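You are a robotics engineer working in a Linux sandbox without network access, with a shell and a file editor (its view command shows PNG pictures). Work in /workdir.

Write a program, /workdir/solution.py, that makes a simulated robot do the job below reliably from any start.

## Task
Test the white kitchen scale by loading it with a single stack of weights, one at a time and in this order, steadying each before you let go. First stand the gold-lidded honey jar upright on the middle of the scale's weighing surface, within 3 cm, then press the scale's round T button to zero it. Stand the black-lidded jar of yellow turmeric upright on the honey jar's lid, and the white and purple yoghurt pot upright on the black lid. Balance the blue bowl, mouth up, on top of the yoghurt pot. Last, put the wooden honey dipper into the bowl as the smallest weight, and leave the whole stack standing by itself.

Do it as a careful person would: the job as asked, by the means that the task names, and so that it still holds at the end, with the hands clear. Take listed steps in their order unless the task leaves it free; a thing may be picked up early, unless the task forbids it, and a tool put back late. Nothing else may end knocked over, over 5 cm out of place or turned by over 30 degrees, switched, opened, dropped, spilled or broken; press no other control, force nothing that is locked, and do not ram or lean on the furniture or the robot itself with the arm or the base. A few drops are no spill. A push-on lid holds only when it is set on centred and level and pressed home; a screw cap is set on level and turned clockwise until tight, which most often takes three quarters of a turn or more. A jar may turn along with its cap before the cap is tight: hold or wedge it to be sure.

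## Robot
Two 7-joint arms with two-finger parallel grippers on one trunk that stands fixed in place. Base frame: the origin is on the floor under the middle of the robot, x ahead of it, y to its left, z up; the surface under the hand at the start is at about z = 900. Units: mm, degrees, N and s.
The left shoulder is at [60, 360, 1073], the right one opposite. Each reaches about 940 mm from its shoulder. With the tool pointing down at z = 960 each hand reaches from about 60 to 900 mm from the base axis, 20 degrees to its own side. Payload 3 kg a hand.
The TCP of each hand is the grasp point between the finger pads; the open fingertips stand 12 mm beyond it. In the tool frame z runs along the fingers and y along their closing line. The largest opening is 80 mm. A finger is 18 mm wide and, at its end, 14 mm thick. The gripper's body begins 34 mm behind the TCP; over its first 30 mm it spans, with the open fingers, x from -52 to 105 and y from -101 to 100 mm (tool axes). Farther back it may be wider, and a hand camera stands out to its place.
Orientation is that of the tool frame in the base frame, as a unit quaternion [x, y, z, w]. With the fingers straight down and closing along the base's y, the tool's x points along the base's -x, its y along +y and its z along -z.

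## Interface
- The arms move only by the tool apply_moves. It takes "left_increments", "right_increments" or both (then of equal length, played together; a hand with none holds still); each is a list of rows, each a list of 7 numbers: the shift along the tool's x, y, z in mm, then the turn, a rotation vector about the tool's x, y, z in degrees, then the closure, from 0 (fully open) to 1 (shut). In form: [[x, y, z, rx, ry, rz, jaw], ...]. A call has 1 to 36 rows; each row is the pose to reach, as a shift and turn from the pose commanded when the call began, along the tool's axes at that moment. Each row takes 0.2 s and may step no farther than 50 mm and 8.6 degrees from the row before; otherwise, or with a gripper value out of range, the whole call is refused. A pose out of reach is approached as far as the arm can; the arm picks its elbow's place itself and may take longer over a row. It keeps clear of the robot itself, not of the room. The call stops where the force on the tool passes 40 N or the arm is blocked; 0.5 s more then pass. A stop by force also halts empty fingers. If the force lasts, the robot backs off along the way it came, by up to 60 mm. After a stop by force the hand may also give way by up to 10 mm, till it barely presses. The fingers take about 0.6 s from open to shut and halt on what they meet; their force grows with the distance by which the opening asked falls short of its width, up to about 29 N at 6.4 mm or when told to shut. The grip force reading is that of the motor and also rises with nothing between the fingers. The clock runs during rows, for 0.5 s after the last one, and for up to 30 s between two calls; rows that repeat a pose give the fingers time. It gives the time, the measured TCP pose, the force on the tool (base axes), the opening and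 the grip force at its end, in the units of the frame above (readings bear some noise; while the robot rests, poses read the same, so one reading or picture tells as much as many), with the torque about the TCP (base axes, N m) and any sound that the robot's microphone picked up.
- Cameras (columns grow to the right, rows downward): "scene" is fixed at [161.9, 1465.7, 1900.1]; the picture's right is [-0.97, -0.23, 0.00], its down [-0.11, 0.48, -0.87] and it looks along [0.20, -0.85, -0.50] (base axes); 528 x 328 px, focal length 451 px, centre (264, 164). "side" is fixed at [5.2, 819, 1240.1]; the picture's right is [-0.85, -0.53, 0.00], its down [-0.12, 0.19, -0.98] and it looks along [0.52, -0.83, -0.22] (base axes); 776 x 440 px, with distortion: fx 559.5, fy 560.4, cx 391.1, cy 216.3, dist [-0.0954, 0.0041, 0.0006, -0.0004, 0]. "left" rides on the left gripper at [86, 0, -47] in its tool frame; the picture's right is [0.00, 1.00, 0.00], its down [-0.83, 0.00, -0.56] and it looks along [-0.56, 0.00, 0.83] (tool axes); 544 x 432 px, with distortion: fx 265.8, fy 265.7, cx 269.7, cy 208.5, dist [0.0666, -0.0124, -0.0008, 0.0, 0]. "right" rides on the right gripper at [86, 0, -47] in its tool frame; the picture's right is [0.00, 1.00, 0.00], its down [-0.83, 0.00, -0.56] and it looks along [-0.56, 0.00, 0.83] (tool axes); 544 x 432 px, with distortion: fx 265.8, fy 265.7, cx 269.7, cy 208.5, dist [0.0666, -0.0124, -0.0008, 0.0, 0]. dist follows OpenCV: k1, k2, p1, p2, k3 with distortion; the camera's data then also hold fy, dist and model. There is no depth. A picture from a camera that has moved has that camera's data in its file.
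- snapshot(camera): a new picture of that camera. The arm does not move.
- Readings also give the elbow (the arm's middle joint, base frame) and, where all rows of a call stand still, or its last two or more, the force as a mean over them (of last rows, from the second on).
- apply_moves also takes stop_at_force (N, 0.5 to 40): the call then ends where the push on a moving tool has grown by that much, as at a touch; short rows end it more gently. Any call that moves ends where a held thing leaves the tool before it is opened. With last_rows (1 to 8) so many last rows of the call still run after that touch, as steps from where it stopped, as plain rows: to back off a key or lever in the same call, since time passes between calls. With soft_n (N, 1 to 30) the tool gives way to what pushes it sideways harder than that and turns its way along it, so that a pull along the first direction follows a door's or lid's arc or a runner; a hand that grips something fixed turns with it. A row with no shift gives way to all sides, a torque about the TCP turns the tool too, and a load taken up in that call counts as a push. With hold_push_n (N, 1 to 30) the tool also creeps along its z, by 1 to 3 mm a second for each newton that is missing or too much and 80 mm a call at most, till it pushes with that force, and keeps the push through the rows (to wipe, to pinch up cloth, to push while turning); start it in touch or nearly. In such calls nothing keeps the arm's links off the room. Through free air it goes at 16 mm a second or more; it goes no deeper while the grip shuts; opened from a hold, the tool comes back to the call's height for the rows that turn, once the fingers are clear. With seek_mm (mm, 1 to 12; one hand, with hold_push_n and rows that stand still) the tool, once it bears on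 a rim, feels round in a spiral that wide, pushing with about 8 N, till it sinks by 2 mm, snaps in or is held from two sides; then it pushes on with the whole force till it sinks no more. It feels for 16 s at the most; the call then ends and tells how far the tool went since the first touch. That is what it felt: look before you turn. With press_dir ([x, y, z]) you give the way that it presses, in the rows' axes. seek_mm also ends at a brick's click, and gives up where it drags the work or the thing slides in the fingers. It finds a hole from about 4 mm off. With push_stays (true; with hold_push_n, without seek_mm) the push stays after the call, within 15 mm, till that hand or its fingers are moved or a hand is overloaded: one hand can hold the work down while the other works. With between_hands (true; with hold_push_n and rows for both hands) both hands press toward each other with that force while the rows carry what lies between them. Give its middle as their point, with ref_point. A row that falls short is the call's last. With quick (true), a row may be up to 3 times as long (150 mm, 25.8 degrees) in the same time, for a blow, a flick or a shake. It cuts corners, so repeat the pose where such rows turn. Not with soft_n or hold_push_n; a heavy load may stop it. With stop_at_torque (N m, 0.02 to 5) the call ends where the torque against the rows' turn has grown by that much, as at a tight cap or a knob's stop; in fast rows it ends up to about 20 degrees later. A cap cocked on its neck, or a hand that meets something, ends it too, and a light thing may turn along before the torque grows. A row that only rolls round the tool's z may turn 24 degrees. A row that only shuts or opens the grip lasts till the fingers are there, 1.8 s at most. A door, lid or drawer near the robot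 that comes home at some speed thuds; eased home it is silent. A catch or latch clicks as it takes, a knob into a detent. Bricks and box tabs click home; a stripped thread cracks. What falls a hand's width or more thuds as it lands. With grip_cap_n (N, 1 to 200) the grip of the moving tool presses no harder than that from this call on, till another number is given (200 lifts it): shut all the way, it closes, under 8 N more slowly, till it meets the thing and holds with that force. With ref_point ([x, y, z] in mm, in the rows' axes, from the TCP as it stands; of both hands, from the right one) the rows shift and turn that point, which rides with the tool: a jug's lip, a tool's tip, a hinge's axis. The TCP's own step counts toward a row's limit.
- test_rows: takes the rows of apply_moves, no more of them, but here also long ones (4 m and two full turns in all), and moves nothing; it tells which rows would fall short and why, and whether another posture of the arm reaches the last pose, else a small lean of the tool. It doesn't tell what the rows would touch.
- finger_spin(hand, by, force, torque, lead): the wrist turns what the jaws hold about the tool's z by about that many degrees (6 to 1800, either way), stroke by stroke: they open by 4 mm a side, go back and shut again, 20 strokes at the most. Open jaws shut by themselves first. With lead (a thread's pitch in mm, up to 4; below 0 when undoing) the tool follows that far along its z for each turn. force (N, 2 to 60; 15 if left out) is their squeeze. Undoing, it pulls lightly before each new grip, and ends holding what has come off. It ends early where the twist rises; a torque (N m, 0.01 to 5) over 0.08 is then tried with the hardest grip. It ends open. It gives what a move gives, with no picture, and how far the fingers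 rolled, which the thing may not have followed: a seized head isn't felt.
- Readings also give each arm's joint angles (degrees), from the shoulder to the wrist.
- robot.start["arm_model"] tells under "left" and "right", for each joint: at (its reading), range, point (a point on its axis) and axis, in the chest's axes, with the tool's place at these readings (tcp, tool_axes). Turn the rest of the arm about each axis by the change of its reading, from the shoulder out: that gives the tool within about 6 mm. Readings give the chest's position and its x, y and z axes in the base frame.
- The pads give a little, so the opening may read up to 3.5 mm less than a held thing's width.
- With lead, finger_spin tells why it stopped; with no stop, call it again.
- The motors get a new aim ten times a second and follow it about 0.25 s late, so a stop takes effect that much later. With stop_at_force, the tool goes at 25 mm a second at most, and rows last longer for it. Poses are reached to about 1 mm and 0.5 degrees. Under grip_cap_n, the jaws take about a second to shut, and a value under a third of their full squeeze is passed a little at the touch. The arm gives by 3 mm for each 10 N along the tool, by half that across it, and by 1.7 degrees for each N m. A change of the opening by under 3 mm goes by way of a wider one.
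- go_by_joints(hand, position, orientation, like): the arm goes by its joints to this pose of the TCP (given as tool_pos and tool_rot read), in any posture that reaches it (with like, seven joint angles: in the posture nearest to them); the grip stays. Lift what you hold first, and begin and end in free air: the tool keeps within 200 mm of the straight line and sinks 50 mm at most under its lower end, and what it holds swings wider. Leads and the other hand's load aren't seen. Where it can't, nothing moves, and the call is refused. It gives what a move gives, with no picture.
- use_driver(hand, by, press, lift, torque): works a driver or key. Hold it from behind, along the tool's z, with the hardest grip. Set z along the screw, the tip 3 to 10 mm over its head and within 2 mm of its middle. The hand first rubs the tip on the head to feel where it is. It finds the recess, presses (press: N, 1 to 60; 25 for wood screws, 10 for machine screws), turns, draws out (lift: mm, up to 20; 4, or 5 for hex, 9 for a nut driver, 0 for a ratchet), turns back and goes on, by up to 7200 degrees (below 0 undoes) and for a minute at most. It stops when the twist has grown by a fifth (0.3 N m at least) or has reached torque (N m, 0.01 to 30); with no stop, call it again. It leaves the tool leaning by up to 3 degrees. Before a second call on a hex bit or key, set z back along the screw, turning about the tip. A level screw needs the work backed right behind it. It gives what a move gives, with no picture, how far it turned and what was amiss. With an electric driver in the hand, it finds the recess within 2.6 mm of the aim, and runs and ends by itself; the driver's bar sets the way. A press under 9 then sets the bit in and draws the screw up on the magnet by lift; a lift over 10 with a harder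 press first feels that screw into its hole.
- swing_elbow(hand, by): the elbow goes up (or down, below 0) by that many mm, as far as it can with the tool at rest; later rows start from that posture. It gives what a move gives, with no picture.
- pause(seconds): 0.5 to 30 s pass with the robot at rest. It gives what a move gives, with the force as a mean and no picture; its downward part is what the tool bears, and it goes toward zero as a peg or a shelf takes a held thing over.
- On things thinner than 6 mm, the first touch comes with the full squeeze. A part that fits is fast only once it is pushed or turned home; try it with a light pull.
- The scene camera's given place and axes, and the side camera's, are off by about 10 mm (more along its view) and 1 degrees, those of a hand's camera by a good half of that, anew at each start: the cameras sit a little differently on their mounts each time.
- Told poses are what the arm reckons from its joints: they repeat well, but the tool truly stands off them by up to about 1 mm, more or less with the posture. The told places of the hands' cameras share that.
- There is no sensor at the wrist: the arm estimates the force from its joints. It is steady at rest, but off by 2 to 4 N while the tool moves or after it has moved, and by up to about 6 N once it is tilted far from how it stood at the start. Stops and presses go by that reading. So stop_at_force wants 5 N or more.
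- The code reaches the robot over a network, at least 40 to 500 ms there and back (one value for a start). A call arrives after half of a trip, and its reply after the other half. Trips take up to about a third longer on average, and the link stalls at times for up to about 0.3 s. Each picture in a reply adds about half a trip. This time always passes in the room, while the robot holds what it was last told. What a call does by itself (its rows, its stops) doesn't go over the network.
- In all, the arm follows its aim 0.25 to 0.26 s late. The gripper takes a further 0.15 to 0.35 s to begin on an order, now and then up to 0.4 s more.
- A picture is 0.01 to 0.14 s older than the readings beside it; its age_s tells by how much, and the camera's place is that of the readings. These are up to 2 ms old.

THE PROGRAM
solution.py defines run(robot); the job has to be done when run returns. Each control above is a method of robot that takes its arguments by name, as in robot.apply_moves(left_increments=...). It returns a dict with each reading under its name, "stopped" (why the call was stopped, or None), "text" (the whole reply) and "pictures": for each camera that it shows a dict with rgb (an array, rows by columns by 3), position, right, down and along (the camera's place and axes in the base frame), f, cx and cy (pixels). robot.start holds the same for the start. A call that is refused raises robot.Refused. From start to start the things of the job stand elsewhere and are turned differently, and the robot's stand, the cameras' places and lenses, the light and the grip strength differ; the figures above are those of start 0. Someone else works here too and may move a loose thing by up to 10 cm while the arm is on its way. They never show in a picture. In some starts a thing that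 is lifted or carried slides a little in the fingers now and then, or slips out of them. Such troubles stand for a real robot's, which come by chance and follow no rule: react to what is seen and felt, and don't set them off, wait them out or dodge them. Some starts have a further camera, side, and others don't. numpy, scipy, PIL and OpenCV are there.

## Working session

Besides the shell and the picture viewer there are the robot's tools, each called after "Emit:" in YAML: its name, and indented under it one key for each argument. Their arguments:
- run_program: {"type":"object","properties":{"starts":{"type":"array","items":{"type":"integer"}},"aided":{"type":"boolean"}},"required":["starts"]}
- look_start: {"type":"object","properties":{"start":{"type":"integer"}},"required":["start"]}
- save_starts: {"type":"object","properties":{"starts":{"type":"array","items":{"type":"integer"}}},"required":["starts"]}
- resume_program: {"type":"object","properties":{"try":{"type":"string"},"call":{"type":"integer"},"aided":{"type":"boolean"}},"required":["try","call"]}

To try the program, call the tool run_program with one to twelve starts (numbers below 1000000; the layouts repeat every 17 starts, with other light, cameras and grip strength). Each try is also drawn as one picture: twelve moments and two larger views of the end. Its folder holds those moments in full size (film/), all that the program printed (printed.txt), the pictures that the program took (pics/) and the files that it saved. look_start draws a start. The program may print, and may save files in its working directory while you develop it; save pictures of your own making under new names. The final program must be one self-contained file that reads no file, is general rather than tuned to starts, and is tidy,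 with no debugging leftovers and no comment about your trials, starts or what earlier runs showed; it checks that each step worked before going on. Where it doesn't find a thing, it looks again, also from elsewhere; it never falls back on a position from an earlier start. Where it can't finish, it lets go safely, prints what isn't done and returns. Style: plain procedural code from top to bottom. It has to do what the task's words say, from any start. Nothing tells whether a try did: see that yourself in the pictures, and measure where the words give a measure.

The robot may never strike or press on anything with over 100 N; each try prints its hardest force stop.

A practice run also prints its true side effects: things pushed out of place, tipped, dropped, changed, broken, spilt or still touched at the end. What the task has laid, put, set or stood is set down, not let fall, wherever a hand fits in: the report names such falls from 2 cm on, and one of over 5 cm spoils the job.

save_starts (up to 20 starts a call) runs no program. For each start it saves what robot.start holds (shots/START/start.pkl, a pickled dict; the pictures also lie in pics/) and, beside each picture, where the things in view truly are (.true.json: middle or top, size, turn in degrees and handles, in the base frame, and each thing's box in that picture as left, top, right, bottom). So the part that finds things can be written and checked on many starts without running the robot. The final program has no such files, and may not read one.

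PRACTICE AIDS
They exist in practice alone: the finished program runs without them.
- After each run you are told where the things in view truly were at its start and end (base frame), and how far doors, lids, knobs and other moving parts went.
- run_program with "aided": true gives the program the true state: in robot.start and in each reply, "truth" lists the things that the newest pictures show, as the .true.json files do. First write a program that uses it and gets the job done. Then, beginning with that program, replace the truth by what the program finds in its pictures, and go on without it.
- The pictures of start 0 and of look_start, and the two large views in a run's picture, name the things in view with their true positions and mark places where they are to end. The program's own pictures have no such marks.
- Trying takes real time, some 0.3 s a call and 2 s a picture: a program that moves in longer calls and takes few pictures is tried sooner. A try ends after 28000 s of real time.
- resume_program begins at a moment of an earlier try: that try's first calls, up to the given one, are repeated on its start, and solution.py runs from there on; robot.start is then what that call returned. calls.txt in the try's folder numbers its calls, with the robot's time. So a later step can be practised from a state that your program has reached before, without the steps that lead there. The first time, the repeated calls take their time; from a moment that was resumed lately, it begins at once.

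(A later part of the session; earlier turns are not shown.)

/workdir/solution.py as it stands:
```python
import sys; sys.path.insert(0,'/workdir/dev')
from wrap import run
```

```bash
cd /workdir; sed -n 660,1000p dev/main.py
```

```text
def set_down(job, name, hand, pose, floor):
    """Carries the load over pose and lowers it till it stands steady. Tells whether it does."""
    if not (holding(job, hand) and travel(job, hand, pose + 20 * UP, floor, 22)):
        return False
    if name in ('bowl', 'dipper'):      # held off centre: pressing down would lever them
        touch_down(job, hand, pose, past=1.5)
    elif touch_down(job, hand, pose) and holding(job, hand):
        glide(job, hand, pose_now(job, hand) - 1.2 * UP, 3)
    else:
        return False
    job.now = job.robot.pause(seconds=0.8)
    return holding(job, hand)


def give_up_load(job, name, hand, grasp, floor, closure):
    """After a carry that failed: puts the thing back if it is still held, else notes where it slipped."""
    if holding(job, hand):
        print(f'the {name} could not be set down; putting it back')
        if not set_down(job, name, hand, grasp, floor) and holding(job, hand):
            glide(job, hand, np.r_[pose_now(job, hand)[:2], TABLE, pose_now(job, hand)[3:]], 5, stop_at_force=8)
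    else:
        print(f'the {name} slipped out of the fingers')
    job.tops[name] = point_at(flat(pose_now(job, hand)), TABLE + THINGS[name].height)
    let_go(job, hand, closure)


def stack_on(job, name, found, base):
    """Moves a standing thing on to the point base."""
    thing, top = THINGS[name], found.point
    new_top = base + (0, 0, thing.height)

    def jar_plans(hand):
        for yaw in range(-105, 106, 15):
            grasp = make_pose(hand, top - (0, 0, thing.depth), yaw)
            yield abs(yaw), [backed(grasp, thing.depth + 40), grasp, make_pose(hand, new_top - (0, 0, thing.depth), 0)]

    def bowl_plans(hand):       # the fingers pinch the wall, leaning as it does
        side = SIDE[hand]
        for yaw in side * np.arange(-65, 86, 15):
            wall = point_at(70 * towards(yaw + 90 * side), -thing.depth)
            grasp, goal = (make_pose(hand, rim + wall, yaw, 0, -21 * side) for rim in (top, new_top))
            yield abs(yaw - 25 * side), [backed(grasp, 70), grasp, goal]

    plan = choose(job, bowl_plans if name == 'bowl' else jar_plans, top, besides=[name])
    if plan is None:
        print(f'the {name} is out of reach')
        job.ruled_out.append(flat(top))
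        return
    hand, (hover, grasp, goal) = plan
    closure = 0.55 if name == 'bowl' else 0
    if not take(job, name, found, hand, hover, grasp, closure, thing.width):
        return
    del job.tops[name]
    if top[2] - thing.height == TABLE:
        job.spare.append((flat(top), thing.radius))
    floor = max(base[2] + 25, TABLE + 120) + thing.height - thing.depth
    if set_down(job, name, hand, goal, floor):
        let_go(job, hand, closure)
        job.tops[name] = new_top
    else:
        give_up_load(job, name, hand, grasp, floor, closure)


def stand_up(job, name, found):
    """Takes a lying jar or pot by its top end and tips it upright, its foot just over the surface."""
    thing, along = THINGS[name], towards(found.heading)
    ground, length = found.point[2] - thing.radius, thing.height - 7
    middle = flat(found.point) - along * (length - thing.height / 2)

    def plans(hand):
        for cost, flip, pitch, tip in ((0, 0, 50, -90), (40, 0, 40, -90), (100, 180, -22, 90)):
            grasp = make_pose(hand, found.point, found.heading + flip, pitch)
            twist = abs(grasp[3] - mid_yaw(hand, grasp))
            for swing in (0, 40, -40, 80, -80, 130, -130):
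                poses = []
                for share in np.linspace(0, 1, 7):
                    rise = towards(90 * share)
                    xy = middle + along * towards(swing * share) * (length - thing.height / 2) * rise.real
                    z = ground + length * rise.imag + thing.radius * rise.real + 3 * (share > 0)
                    poses.append(np.r_[point_at(xy, z), grasp[3] + swing * share, pitch + tip * share, 0])
                yield cost + abs(swing) / 2 + 3 * max(0, twist - 130), [backed(grasp, 70)] + poses

    plan = choose(job, plans, found.point, besides=[name])
    if plan is None:
        print(f'the lying {name} is out of reach')
        job.ruled_out.append(flat(found.point))
        return
    hand, (hover, grasp, *arc) = plan
    if not take(job, name, found, hand, hover, grasp, 0, thing.width + 2):
        return
    if all(holding(job, hand) and glide(job, hand, pose, 12, slack=10) for pose in arc + [arc[-1] + 12 * UP]):
        touch_down(job, hand, arc[-1] - 3 * UP)
    elif holding(job, hand):
        glide(job, hand, grasp, 5, stop_at_force=8)
    job.tops[name] = point_at(middle, ground + thing.height)
    let_go(job, hand, 0)


def count_stack(job, most):
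    """Looks for the uppermost of the first `most` things on the stack. Gives how many stand there."""
    for count in range(most, 0, -1):
        base = base_for(job, count - 1)
        found = measure(job, [STACK[count - 1]], flat(base), 45, base[2])
        if found:
            job.tops[found.look] = found.point
            return count
    return 0


def base_for(job, count):
    """The point on which the next thing stands when `count` things are stacked."""
    return job.tops[STACK[count - 1]] if count else point_at(job.pan, PAN)


def zero_scale(job):
    """Presses the T button with the shut fingertips, till the display shows zero."""
    def plans(hand):
        for yaw in range(-105, 106, 15):
            press = make_pose(hand, point_at(job.button, PAN + 15), yaw)
            yield abs(yaw) / 2 - gaps(job, hand, press).min(), [press + 14 * UP, press]

    for force in (8, 10, 13):
        plan = choose(job, plans, point_at(job.button, PAN))
        if plan is None:
            break
        hand, (hover, press) = plan
        grip(job, hand, 1)
        if travel(job, hand, hover):
            touch_down(job, hand, press, force=force)
        glide(job, hand, pose_now(job, hand) + 40 * UP, 20)
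        glide(job, hand, press + (CRUISE - press[2]) * UP)
        pic = see_scale(job, job.button)
        if pic and shows_zero(job, pic):
            return
        job.failed.append(hover)
    raise RuntimeError('the scale could not be zeroed')


def add_to_stack(job, count):
    """One try at the next thing of the stack. Gives how many things then stand there."""
    name = STACK[count]
    before = job.tops.get(name)
    found = locate(job, name)
    if before is not None and before[2] == found.point[2] and np.linalg.norm(before - found.point) > 40:
        job.spare.append((flat(before), THINGS[name].radius - 15))
    if found.look != name:
        print(f'the {name} lies on its side; standing it up')
        stand_up(job, name, found)
        return count
    stack_on(job, name, found, base_for(job, count))
    if name in job.tops and job.tops[name] is found.point:      # it was not gripped
        return count
    for last_look in (False, False, True):
        stands = count_stack(job, count + 1)
        if stands <= count:
            return stands
        if count == 0:
            see_scale(job, job.button)
        base = base_for(job, count)
        off = abs(flat(job.tops[name] - base))
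        print(f'the {name} stands {off:.1f} mm off centre')
        if off < THINGS[name].leeway or last_look:
            break
        stack_on(job, name, SimpleNamespace(look=name, point=job.tops[name]), base)
    if count == 0:
        if off > 28:
            raise RuntimeError('the honey jar could not be centred')
        zero_scale(job)
    return stands


def dipper_plans(job, hand, head, heading):
    """The ways in which an upright hand can take the dipper by its neck and lower it into the bowl."""
    rim, neck = job.tops['bowl'], head + point_at(-29 * towards(heading), 2.5)
    for flip in (0, 180):
        grasp, yaw = make_pose(hand, neck, heading + flip), bearing(hand, rim)
        inside = make_pose(hand, rim + point_at(7 * towards(yaw + flip), -24), yaw)
        poses = [grasp + 65 * UP, grasp, path_between(hand, inside, inside + 69 * UP)[-1], inside]
        if within_range(hand, poses):
            yield abs(grasp[3] - bearing(hand, neck)), poses


def fetch_dipper(job, found):
    """Takes a dipper that lies far out by its head, with a leaning hand, and lays it on a vacated place."""
    def plans(hand):
        outward = wound(2 * found.heading, 2 * bearing(hand, found.point)) / 2
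        for spot, free in job.spare:
            cramped = 2 * (75 - free) + 4 * max(0, 240 - abs(spot - job.pan))
            for cost, flip, pitch in ((0, 0, -15), (30, 0, -20), (100, 180, 35)):
                for askew in (0, 15, -15, 30, -30, 45, -45):
                    turn = bearing(hand, point_at(spot, 0)) - outward - askew
                    head = point_at(spot + 35 * towards(found.heading + turn), TABLE + 11)
                    if any(any(dipper_plans(job, each, head, found.heading + turn)) for each in SIDE):
                        grasp = make_pose(hand, found.point + (0, 0, 6), outward + askew + flip, pitch)
                        goal = make_pose(hand, head + (0, 0, 6), grasp[3] + turn, pitch)
                        yield cost + cramped + 8 * abs(askew), [grasp + 70 * UP, grasp, goal]

    plan = choose(job, plans, found.point, besides=['dipper'])
    if plan is None:
        raise RuntimeError('the dipper is out of reach')
    hand, (hover, grasp, goal) = plan
    if not take(job, 'dipper', found, hand, hover, grasp, 0.4, 21):
        return
    del job.tops['dipper']
    if set_down(job, 'dipper', hand, goal + UP, CRUISE):
        job.tops['dipper'] = point_at(flat(goal), TABLE + 11)
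        let_go(job, hand, 0.4)
    else:
        give_up_load(job, 'dipper', hand, grasp, CRUISE, 0.4)


def add_dipper(job):
    """One try at laying the dipper in the bowl. Tells whether it was carried off."""
    found = locate(job, 'dipper')
    plan = choose(job, lambda hand: dipper_plans(job, hand, found.point, found.heading), found.point,
                  besides=['dipper', 'bowl'])
    if plan is None:
        fetch_dipper(job, found)
        return False
    hand, (hover, grasp, over, inside) = plan
    if not take(job, 'dipper', found, hand, hover, grasp, 0.5, 9):
        return False
    del job.tops['dipper']
    if not (travel(job, hand, over, over[2], 25) and holding(job, hand)):
        give_up_load(job, 'dipper', hand, grasp, CRUISE, 0.5)
        return True
    for _ in range(2):
        if glide(job, hand, inside, 5, stop_at_force=5):
            break
    job.now = job.robot.pause(seconds=0.8)
    let_go(job, hand, 0.72)
    return True


def dipper_in_bowl(job):
    rim = job.tops['bowl']
    for swing in (0, 40):
        pic = look_at(job, rim, 170, swing)
        if pic and match(pic, 'dipper in bowl', rim - (0, 0, 36), 60).score > 0.4:
            return True
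    return False


# ---------------------------------------------------------------- the job

def load_scale(job):
    find_scale(job, survey(job))
    tries = [0] * (len(STACK) + 1)
    while tries[job.count] < TRIES:
        before = job.count
        tries[before] += 1
        if before < len(STACK):
            job.count = add_to_stack(job, before)
        elif add_dipper(job):
            job.count = count_stack(job, before)
            if job.count == before and dipper_in_bowl(job):
                return
        if job.count != before:
            job.failed, job.ruled_out = [], []
        if job.count < before:
            print('part of the stack has come down; looking for it')
            for name in STACK[job.count:before + 1]:
                locate(job, name)
    raise RuntimeError(f'{TRIES} tries did not place the {list(THINGS)[job.count]}')


def run(robot):
    job = SimpleNamespace(
        robot=robot, now=robot.start, hand='right',     # the latest readings, and the hand last used
        jaw=dict.fromkeys(SIDE, 0), yaw=dict.fromkeys(SIDE, 0),
        mount={hand: np.zeros(6) for hand in SIDE},     # corrections of the cameras' places
        button=None, pan=None, scale_turn=None,         # the scale's button, middle and heading
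        tops={},                                        # where the top of each thing was last seen
        spare=[],                                       # vacated places on the table, each with its free radius
        failed=[], ruled_out=[],                        # poses and places that came to nothing
        count=0)                                        # how many things stand on the scale
    try:
        load_scale(job)
        print('done: the scale was zeroed and the whole stack stands')
    except (RuntimeError, robot.Refused) as trouble:
        print(f'not finished: {trouble}; still to be placed: {", ".join(list(THINGS)[job.count:])}')
    for hand in SIDE:
        try:
            park(job, hand)
        except (RuntimeError, robot.Refused) as trouble:
            print(trouble)
```

```bash
cd /workdir; awk 'length>120{print FILENAME": "FNR": "length}' dev/main.py; python3 -m pyflakes dev/main.py 2>&1 | head; cp dev/main.py solution.py; python3 -c "import solution; print('ok')"; ls runs | tail -3
```

```text
python3.13: No module named pyflakes
ok
022_start123
022_start13
022_start7
```

Emit:
run_program:
  starts: [204,205,206,207,208,209]

```text
start 204: the program ran to its end; ended at 291 s after 163 calls; force stops 0; side effects: none; picture: runs/023_start204/film.png
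truly, at the start (base frame, mm): honey jar middle [367.0, -266.0, 948.0], turned 114.0 degrees; kitchen scale pan top [438.0, 0.0, 918.0], turned -90.0 degrees; kitchen scale tare button middle [334.0, -55.0, 919.0], slid to -0.0 (shut 0.0, open 2.0); turmeric jar middle [578.0, 158.0, 943.0], turned -170.0 degrees; lid middle [367.0, -266.0, 992.0], turned 114.0 degrees; yoghurt pot middle [336.0, 325.0, 934.0], turned -123.0 degrees; black jar lid middle [578.0, 158.0, 982.0], turned -170.0 degrees; cereal bowl middle [500.0, -233.0, 934.0], turned -90.0 degrees; honey dipper middle [777.0, -148.0, 908.0], turned -132.0 degrees; cooktop plus key middle [528.0, 426.0, 958.0], slid to -0.0 (shut 0.0, open 2.0); wooden spoon middle [630.0, 315.0, 908.0], turned 2.0 degrees; cooktop minus key middle [528.0, 477.0, 958.0], slid to -0.0 (shut 0.0, open 2.0); glass mug middle [648.0, -500.0, 961.0], turned -125.0 degrees; tea strainer middle [515.0, -500.0, 924.0], turned 82.0 degrees; lid middle [870.0, -490.0, 1085.0], turned -100.0 degrees; steel saucepan middle [680.0, 607.0, 1020.0], turned 106.0 degrees
truly, at the end (base frame, mm): honey jar middle [438.0, -1.0, 966.0], turned 114.0 degrees; kitchen scale pan top [438.0, 0.0, 918.0], turned -90.0 degrees; kitchen scale tare button middle [334.0, -55.0, 919.0], slid to -0.0 (shut 0.0, open 2.0); turmeric jar middle [439.0, -1.0, 1060.0], turned -170.0 degrees; lid middle [438.0, -1.0, 1010.0], turned 114.0 degrees; yoghurt pot middle [436.0, 0.0, 1141.0], turned -123.0 degrees; black jar lid middle [439.0, -1.0, 1099.0], turned -170.0 degrees; cereal bowl middle [434.0, 2.0, 1208.0], turned -88.0 degrees; honey dipper middle [435.0, 3.0, 1205.0], turned -135.0 degrees; cooktop plus key middle [528.0, 426.0, 958.0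], slid to -0.0 (shut 0.0, open 2.0); cooktop minus key middle [528.0, 477.0, 958.0], slid to -0.0 (shut 0.0, open 2.0); tea strainer middle [515.0, -500.0, 924.0], turned 82.0 degrees
truly, parts that move: kitchen scale tare button slides from 0 (shut) to 2 (open) mm: -0 at the start, -0 to 1.6 on the way, -0 at the end; cooktop plus key slides from 0 (shut) to 2 (open) mm: -0 at the start, -0 to -0 on the way, -0 at the end; cooktop minus key slides from 0 (shut) to 2 (open) mm: -0 at the start, -0 to -0 on the way, -0 at the end; cooktop power key slides from 0 (shut) to 2 (open) mm: -0 at the start, -0 to -0 on the way, -0 at the end
the honey jar stands 1.0 mm off centre
the turmeric jar stands 0.5 mm off centre
the yoghurt pot stands 1.2 mm off centre
the bowl stands 3.4 mm off centre
done: the scale was zeroed and the whole stack stands

start 205: the program ran to its end; ended at 297 s after 193 calls; force stops 0; side effects: none; picture: runs/023_start205/film.png
truly, at the start (base frame, mm): honey jar middle [337.0, -388.0, 948.0], turned 175.0 degrees; kitchen scale pan top [488.0, 50.0, 918.0], turned -90.0 degrees; kitchen scale tare button middle [384.0, -5.0, 919.0], slid to -0.0 (shut 0.0, open 2.0); turmeric jar middle [617.0, 196.0, 943.0], turned -144.0 degrees; lid middle [337.0, -388.0, 992.0], turned 175.0 degrees; yoghurt pot middle [369.0, 286.0, 934.0], turned -123.0 degrees; black jar lid middle [617.0, 196.0, 982.0], turned -144.0 degrees; cereal bowl middle [550.0, -183.0, 934.0], turned -90.0 degrees; honey dipper middle [827.0, -98.0, 908.0], turned -132.0 degrees; dried flower middle [744.0, 154.0, 921.0], turned -90.0 degrees; glass mug middle [790.0, 38.0, 969.0], turned -90.0 degrees; tea strainer middle [565.0, -450.0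, 924.0], turned 82.0 degrees; wooden spoon middle [680.0, 365.0, 908.0], turned 2.0 degrees; dried flower middle [793.0, 175.0, 922.0], turned -90.0 degrees; kitchen scale middle [470.0, 50.0, 909.0], turned -90.0 degrees; cooktop plus key middle [578.0, 476.0, 958.0], slid to -0.0 (shut 0.0, open 2.0)
truly, at the end (base frame, mm): honey jar middle [489.0, 49.0, 966.0], turned 175.0 degrees; kitchen scale pan top [488.0, 50.0, 918.0], turned -90.0 degrees; kitchen scale tare button middle [384.0, -5.0, 919.0], slid to -0.0 (shut 0.0, open 2.0); turmeric jar middle [489.0, 50.0, 1060.0], turned -144.0 degrees; lid middle [489.0, 49.0, 1010.0], turned 175.0 degrees; yoghurt pot middle [488.0, 50.0, 1141.0], turned -122.0 degrees; black jar lid middle [489.0, 50.0, 1099.0], turned -144.0 degrees; cereal bowl middle [489.0, 51.0, 1208.0], turned -87.0 degrees; honey dipper middle [491.0, 53.0, 1205.0], turned -136.0 degrees; cooktop plus key middle [578.0, 476.0, 958.0], slid to -0.0 (shut 0.0, open 2.0); cooktop minus key middle [578.0, 527.0, 958.0], slid to -0.0 (shut 0.0, open 2.0); tea strainer middle [565.0, -450.0, 924.0], turned 82.0 degrees; teaspoon middle [350.0, -600.0, 907.0], turned -90.0 degrees
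truly, parts that move: kitchen scale tare button slides from 0 (shut) to 2 (open) mm: -0 at the start, -0 to 1.6 on the way, -0 at the end; cooktop plus key slides from 0 (shut) to 2 (open) mm: -0 at the start, -0 to -0 on the way, -0 at the end; cooktop minus key slides from 0 (shut) to 2 (open) mm: -0 at the start, -0 to -0 on the way, -0 at the end; top drawer unit drawer slides from 0 (shut) to 475 (open) mm: 0 at the start, 0 to 0 on the way, 0 at the end; tea cupboard drawer slides from 0 (shut) to 475 (open) mm: 0 at the start, 0 to 0 on the way, 0 at the end; second drawer unit drawer slides from 0 (shut) to 475 (open) mm: 0 at the start, 0 to 0 on the way, 0 at the end; cooktop power key slides from 0 (shut) to 2 (open) mm: -0 at the start, -0 to -0 on the way, -0 at the end
the honey jar stands 0.6 mm off centre
the turmeric jar stands 0.8 mm off centre
no grip on the yoghurt pot; looking again
the yoghurt pot stands 1.4 mm off centre
the bowl stands 3.0 mm off centre
done: the scale was zeroed and the whole stack stands

start 206: the program ran to its end; ended at 355 s after 202 calls; force stops 0; side effects: none; picture: runs/023_start206/film.png
truly, at the start (base frame, mm): honey jar middle [411.0, -211.0, 948.0], turned 170.0 degrees; kitchen scale pan top [488.0, 50.0, 918.0], turned -90.0 degrees; kitchen scale tare button middle [384.0, -5.0, 919.0], slid to -0.0 (shut 0.0, open 2.0); turmeric jar middle [626.0, 269.0, 943.0], turned -174.0 degrees; lid middle [411.0, -211.0, 992.0], turned 170.0 degrees; yoghurt pot middle [340.0, 385.0, 934.0], turned 117.0 degrees; black jar lid middle [626.0, 269.0, 982.0], turned -174.0 degrees; cereal bowl middle [550.0, -183.0, 934.0], turned -90.0 degrees; honey dipper middle [827.0, -98.0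, 908.0], turned -132.0 degrees; cooktop plus key middle [578.0, 476.0, 958.0], slid to -0.0 (shut 0.0, open 2.0); wooden spoon middle [680.0, 365.0, 908.0], turned 2.0 degrees; cooktop minus key middle [578.0, 527.0, 958.0], slid to -0.0 (shut 0.0, open 2.0); steel saucepan middle [730.0, 657.0, 1020.0], turned 106.0 degrees; induction cooktop middle [715.0, 570.0, 929.0], turned -90.0 degrees; dried flower middle [744.0, 154.0, 921.0], turned -90.0 degrees; dried flower middle [794.0, 175.0, 922.0], turned -90.0 degrees
truly, at the end (base frame, mm): honey jar middle [487.0, 49.0, 966.0], turned 170.0 degrees; kitchen scale pan top [488.0, 50.0, 918.0], turned -90.0 degrees; kitchen scale tare button middle [384.0, -5.0, 919.0], slid to -0.0 (shut 0.0, open 2.0); turmeric jar middle [487.0, 49.0, 1060.0], turned -174.0 degrees; lid middle [487.0, 49.0, 1010.0], turned 170.0 degrees; yoghurt pot middle [487.0, 50.0, 1141.0], turned 117.0 degrees; black jar lid middle [487.0, 49.0, 1099.0], turned -174.0 degrees; cereal bowl middle [487.0, 51.0, 1208.0], turned -87.0 degrees; honey dipper middle [489.0, 55.0, 1205.0], turned -135.0 degrees; cooktop plus key middle [578.0, 476.0, 958.0], slid to -0.0 (shut 0.0, open 2.0); cooktop minus key middle [578.0, 527.0, 958.0], slid to -0.0 (shut 0.0, open 2.0); tea strainer middle [565.0, -450.0, 924.0], turned 82.0 degrees; teaspoon middle [350.0, -600.0, 907.0], turned -90.0 degrees
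truly, parts that move: kitchen scale tare button slides from 0 (shut) to 2 (open) mm: -0 at the start, -0 to 1.5 on the way, -0 at the end; cooktop plus key slides from 0 (shut) to 2 (open) mm: -0 at the start, -0 to -0 on the way, -0 at the end; cooktop minus key slides from 0 (shut) to 2 (open) mm: -0 at the start, -0 to -0 on the way, -0 at the end; top drawer unit drawer slides from 0 (shut) to 475 (open) mm: 0 at the start, 0 to 0 on the way, 0 at the end; second drawer unit drawer slides from 0 (shut) to 475 (open) mm: 0 at the start, 0 to 0 on the way, 0 at the end; cooktop power key slides from 0 (shut) to 2 (open) mm: -0 at the start, -0 to -0 on the way, -0 at the end; pan cupboard drawer slides from 0 (shut) to 475 (open) mm: 0 at the start, 0 to 0 on the way, 0 at the end
the honey jar stands 1.7 mm off centre
the turmeric jar slipped out of the fingers
the turmeric jar stands 0.7 mm off centre
the yoghurt pot stands 1.3 mm off centre
the bowl stands 4.4 mm off centre
done: the scale was zeroed and the whole stack stands

start 207: the program ran to its end; ended at 294 s after 192 calls; force stops 0; side effects: none; picture: runs/023_start207/film.png
truly, at the start (base frame, mm): honey jar middle [427.0, -384.0, 948.0], turned 83.0 degrees; kitchen scale pan top [538.0, 0.0, 918.0], turned -90.0 degrees; kitchen scale tare button middle [434.0, -55.0, 919.0], slid to -0.0 (shut 0.0, open 2.0); turmeric jar middle [410.0, 169.0, 943.0], turned 168.0 degrees; lid middle [427.0, -384.0, 992.0], turned 83.0 degrees; yoghurt pot middle [384.0, 411.0, 934.0], turned -31.0 degrees; black jar lid middle [410.0, 169.0, 982.0], turned 168.0 degrees; cereal bowl middle [600.0, -233.0, 934.0], turned -90.0 degrees; honey dipper middle [877.0, -148.0,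 908.0], turned -132.0 degrees; tea strainer middle [615.0, -500.0, 924.0], turned 82.0 degrees; glass mug middle [748.0, -500.0, 961.0], turned -125.0 degrees; kitchen scale middle [520.0, 0.0, 909.0], turned -90.0 degrees; cooktop plus key middle [628.0, 426.0, 958.0], slid to -0.0 (shut 0.0, open 2.0); cooktop minus key middle [628.0, 477.0, 958.0], slid to -0.0 (shut 0.0, open 2.0); wooden spoon middle [730.0, 315.0, 908.0], turned 2.0 degrees; lid middle [970.0, -490.0, 1085.0], turned -100.0 degrees
truly, at the end (base frame, mm): honey jar middle [540.0, 0.0, 966.0], turned 82.0 degrees; kitchen scale pan top [538.0, 0.0, 918.0], turned -90.0 degrees; kitchen scale tare button middle [434.0, -55.0, 919.0], slid to -0.0 (shut 0.0, open 2.0); turmeric jar middle [538.0, 0.0, 1060.0], turned 169.0 degrees; lid middle [540.0, 0.0, 1010.0], turned 82.0 degrees; yoghurt pot middle [538.0, -1.0, 1141.0], turned -33.0 degrees; black jar lid middle [538.0, 0.0, 1099.0], turned 169.0 degrees; cereal bowl middle [542.0, 2.0, 1208.0], turned -86.0 degrees; honey dipper middle [542.0, 2.0, 1204.0], turned -145.0 degrees
truly, parts that move: kitchen scale tare button slides from 0 (shut) to 2 (open) mm: -0 at the start, -0 to 1.5 on the way, -0 at the end; cooktop plus key slides from 0 (shut) to 2 (open) mm: -0 at the start, -0 to -0 on the way, -0 at the end; cooktop minus key slides from 0 (shut) to 2 (open) mm: -0 at the start, -0 to -0 on the way, -0 at the end; cooktop power key slides from 0 (shut) to 2 (open) mm: -0 at the start, -0 to -0 on the way, -0 at the end; pan cupboard drawer slides from 0 (shut) to 475 (open) mm: 0 at the start, 0 to 0 on the way, 0 at the end; top drawer unit drawer slides from 0 (shut) to 475 (open) mm: 0 at the start, 0 to 0 on the way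, 0 at the end
the honey jar stands 1.3 mm off centre
the turmeric jar stands 0.8 mm off centre
no grip on the yoghurt pot; looking again
the yoghurt pot stands 0.9 mm off centre
the bowl stands 3.8 mm off centre
done: the scale was zeroed and the whole stack stands

start 208: the program ran to its end; ended at 302 s after 193 calls; force stops 0; side effects: none; picture: runs/023_start208/film.png
truly, at the start (base frame, mm): honey jar middle [358.0, -303.0, 948.0], turned 46.0 degrees; kitchen scale pan top [438.0, 50.0, 918.0], turned -90.0 degrees; turmeric jar middle [422.0, 375.0, 943.0], turned 151.0 degrees; lid middle [358.0, -303.0, 992.0], turned 46.0 degrees; yoghurt pot middle [301.0, 230.0, 934.0], turned 116.0 degrees; black jar lid middle [422.0, 375.0, 982.0], turned 151.0 degrees; cereal bowl middle [500.0, -183.0, 934.0], turned -90.0 degrees; honey dipper middle [777.0, -98.0, 908.0], turned -132.0 degrees; lid middle [870.0, -440.0, 1085.0], turned -100.0 degrees; glass mug middle [648.0, -450.0, 961.0], turned -125.0 degrees; glass mug middle [740.0, 38.0, 969.0], turned -90.0 degrees; kitchen scale middle [420.0, 50.0, 909.0], turned -90.0 degrees; tea strainer middle [515.0, -450.0, 924.0], turned 82.0 degrees; cooktop plus key middle [528.0, 476.0, 958.0], slid to -0.0 (shut 0.0, open 2.0); white plate middle [740.0, 48.0, 910.0], turned -90.0 degrees; dried flower middle [694.0, 154.0, 921.0], turned -90.0 degrees
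truly, at the end (base frame, mm): honey jar middle [439.0, 48.0, 966.0], turned 47.0 degrees; kitchen scale pan top [438.0, 50.0, 918.0], turned -90.0 degrees; kitchen scale tare button middle [334.0, -5.0, 919.0], slid to -0.0 (shut 0.0, open 2.0); turmeric jar middle [439.0, 47.0, 1060.0], turned 151.0 degrees; lid middle [439.0, 48.0, 1010.0], turned 47.0 degrees; yoghurt pot middle [440.0, 45.0, 1141.0], turned 115.0 degrees; black jar lid middle [439.0, 47.0, 1099.0], turned 151.0 degrees; cereal bowl middle [441.0, 45.0, 1208.0], turned -88.0 degrees; honey dipper middle [448.0, 54.0, 1206.0], turned -128.0 degrees; cooktop plus key middle [528.0, 476.0, 958.0], slid to -0.0 (shut 0.0, open 2.0); cooktop minus key middle [528.0, 527.0, 958.0], slid to -0.0 (shut 0.0, open 2.0); tea strainer middle [515.0, -450.0, 924.0], turned 82.0 degrees; teaspoon middle [300.0, -600.0, 907.0], turned -90.0 degrees
truly, parts that move: cooktop plus key slides from 0 (shut) to 2 (open) mm: -0 at the start, -0 to -0 on the way, -0 at the end; kitchen scale tare button slides from 0 (shut) to 2 (open) mm: -0 at the start, -0 to 1.5 on the way, -0 at the end; cooktop minus key slides from 0 (shut) to 2 (open) mm: -0 at the start, -0 to -0 on the way, -0 at the end; top drawer unit drawer slides from 0 (shut) to 475 (open) mm: 0 at the start, 0 to 0 on the way, 0 at the end; second drawer unit drawer slides from 0 (shut) to 475 (open) mm: 0 at the start, 0 to 0 on the way, 0 at the end; cooktop power key slides from 0 (shut) to 2 (open) mm: -0 at the start, -0 to -0 on the way, -0 at the end
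the honey jar stands 1.4 mm off centre
the turmeric jar stands 1.2 mm off centre
no grip on the yoghurt pot; looking again
the yoghurt pot stands 3.9 mm off centre
the bowl stands 2.2 mm off centre
done: the scale was zeroed and the whole stack stands

start 209: the program ran to its end; ended at 320 s after 184 calls; force stops 0; side effects: none; picture: runs/023_start209/film.png
truly, at the start (base frame, mm): honey jar middle [410.0, -222.0, 948.0], turned -114.0 degrees; kitchen scale pan top [538.0, 0.0, 918.0], turned -90.0 degrees; kitchen scale tare button middle [434.0, -55.0, 919.0], slid to -0.0 (shut 0.0, open 2.0); turmeric jar middle [471.0, 378.0, 943.0], turned 134.0 degrees; lid middle [410.0, -222.0, 992.0], turned -114.0 degrees; yoghurt pot middle [329.0, 402.0, 934.0], turned 9.0 degrees; black jar lid middle [471.0, 378.0, 982.0], turned 134.0 degrees; cereal bowl middle [600.0, -233.0, 934.0], turned -90.0 degrees; honey dipper middle [877.0, -148.0, 908.0], turned -132.0 degrees; cooktop plus key middle [628.0, 426.0, 958.0], slid to -0.0 (shut 0.0, open 2.0); cooktop minus key middle [628.0, 477.0, 958.0], slid to -0.0 (shut 0.0, open 2.0); wooden spoon middle [730.0, 315.0, 908.0], turned 2.0 degrees; steel saucepan middle [780.0, 607.0, 1020.0], turned 106.0 degrees; cooktop power key middle [628.0, 611.0, 958.0], slid to -0.0 (shut 0.0, open 2.0); induction cooktop middle [765.0, 520.0, 929.0], turned -90.0 degrees; kitchen scale middle [520.0, 0.0, 909.0], turned -90.0 degrees
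truly, at the end (base frame, mm): honey jar middle [537.0, -2.0, 966.0], turned -113.0 degrees; kitchen scale pan top [538.0, 0.0, 918.0], turned -90.0 degrees; kitchen scale tare button middle [434.0, -55.0, 919.0], slid to -0.0 (shut 0.0, open 2.0); turmeric jar middle [537.0, -1.0, 1060.0], turned 134.0 degrees; lid middle [537.0, -2.0, 1010.0], turned -113.0 degrees; yoghurt pot middle [538.0, -2.0, 1141.0], turned 9.0 degrees; black jar lid middle [537.0, -1.0, 1099.0], turned 134.0 degrees; cereal bowl middle [537.0, 0.0, 1208.0], turned -88.0 degrees; honey dipper middle [537.0, 0.0, 1204.0], turned -144.0 degrees; cooktop plus key middle [628.0, 426.0, 958.0], slid to -0.0 (shut 0.0, open 2.0); cooktop minus key middle [628.0, 477.0, 958.0], slid to -0.0 (shut 0.0, open 2.0)
truly, parts that move: kitchen scale tare button slides from 0 (shut) to 2 (open) mm: -0 at the start, -0 to 1.5 on the way, -0 at the end; cooktop plus key slides from 0 (shut) to 2 (open) mm: -0 at the start, -0 to -0 on the way, -0 at the end; cooktop minus key slides from 0 (shut) to 2 (open) mm: -0 at the start, -0 to -0 on the way, -0 at the end; cooktop power key slides from 0 (shut) to 2 (open) mm: -0 at the start, -0 to -0 on the way, -0 at the end; top drawer unit drawer slides from 0 (shut) to 475 (open) mm: 0 at the start, 0 to 0 on the way, 0 at the end; second drawer unit drawer slides from 0 (shut) to 475 (open) mm: 0 at the start, 0 to 0 on the way, 0 at the end; pan cupboard drawer slides from 0 (shut) to 475 (open) mm: 0 at the start, 0 to 0 on the way, 0 at the end; tea cupboard drawer slides from 0 (shut) to 475 (open) mm: 0 at the start, 0 to 0 on the way, 0 at the end
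the honey jar stands 1.8 mm off centre
the turmeric jar stands 0.3 mm off centre
the yoghurt pot stands 0.8 mm off centre
the bowl stands 1.9 mm off centre
done: the scale was zeroed and the whole stack stands
```

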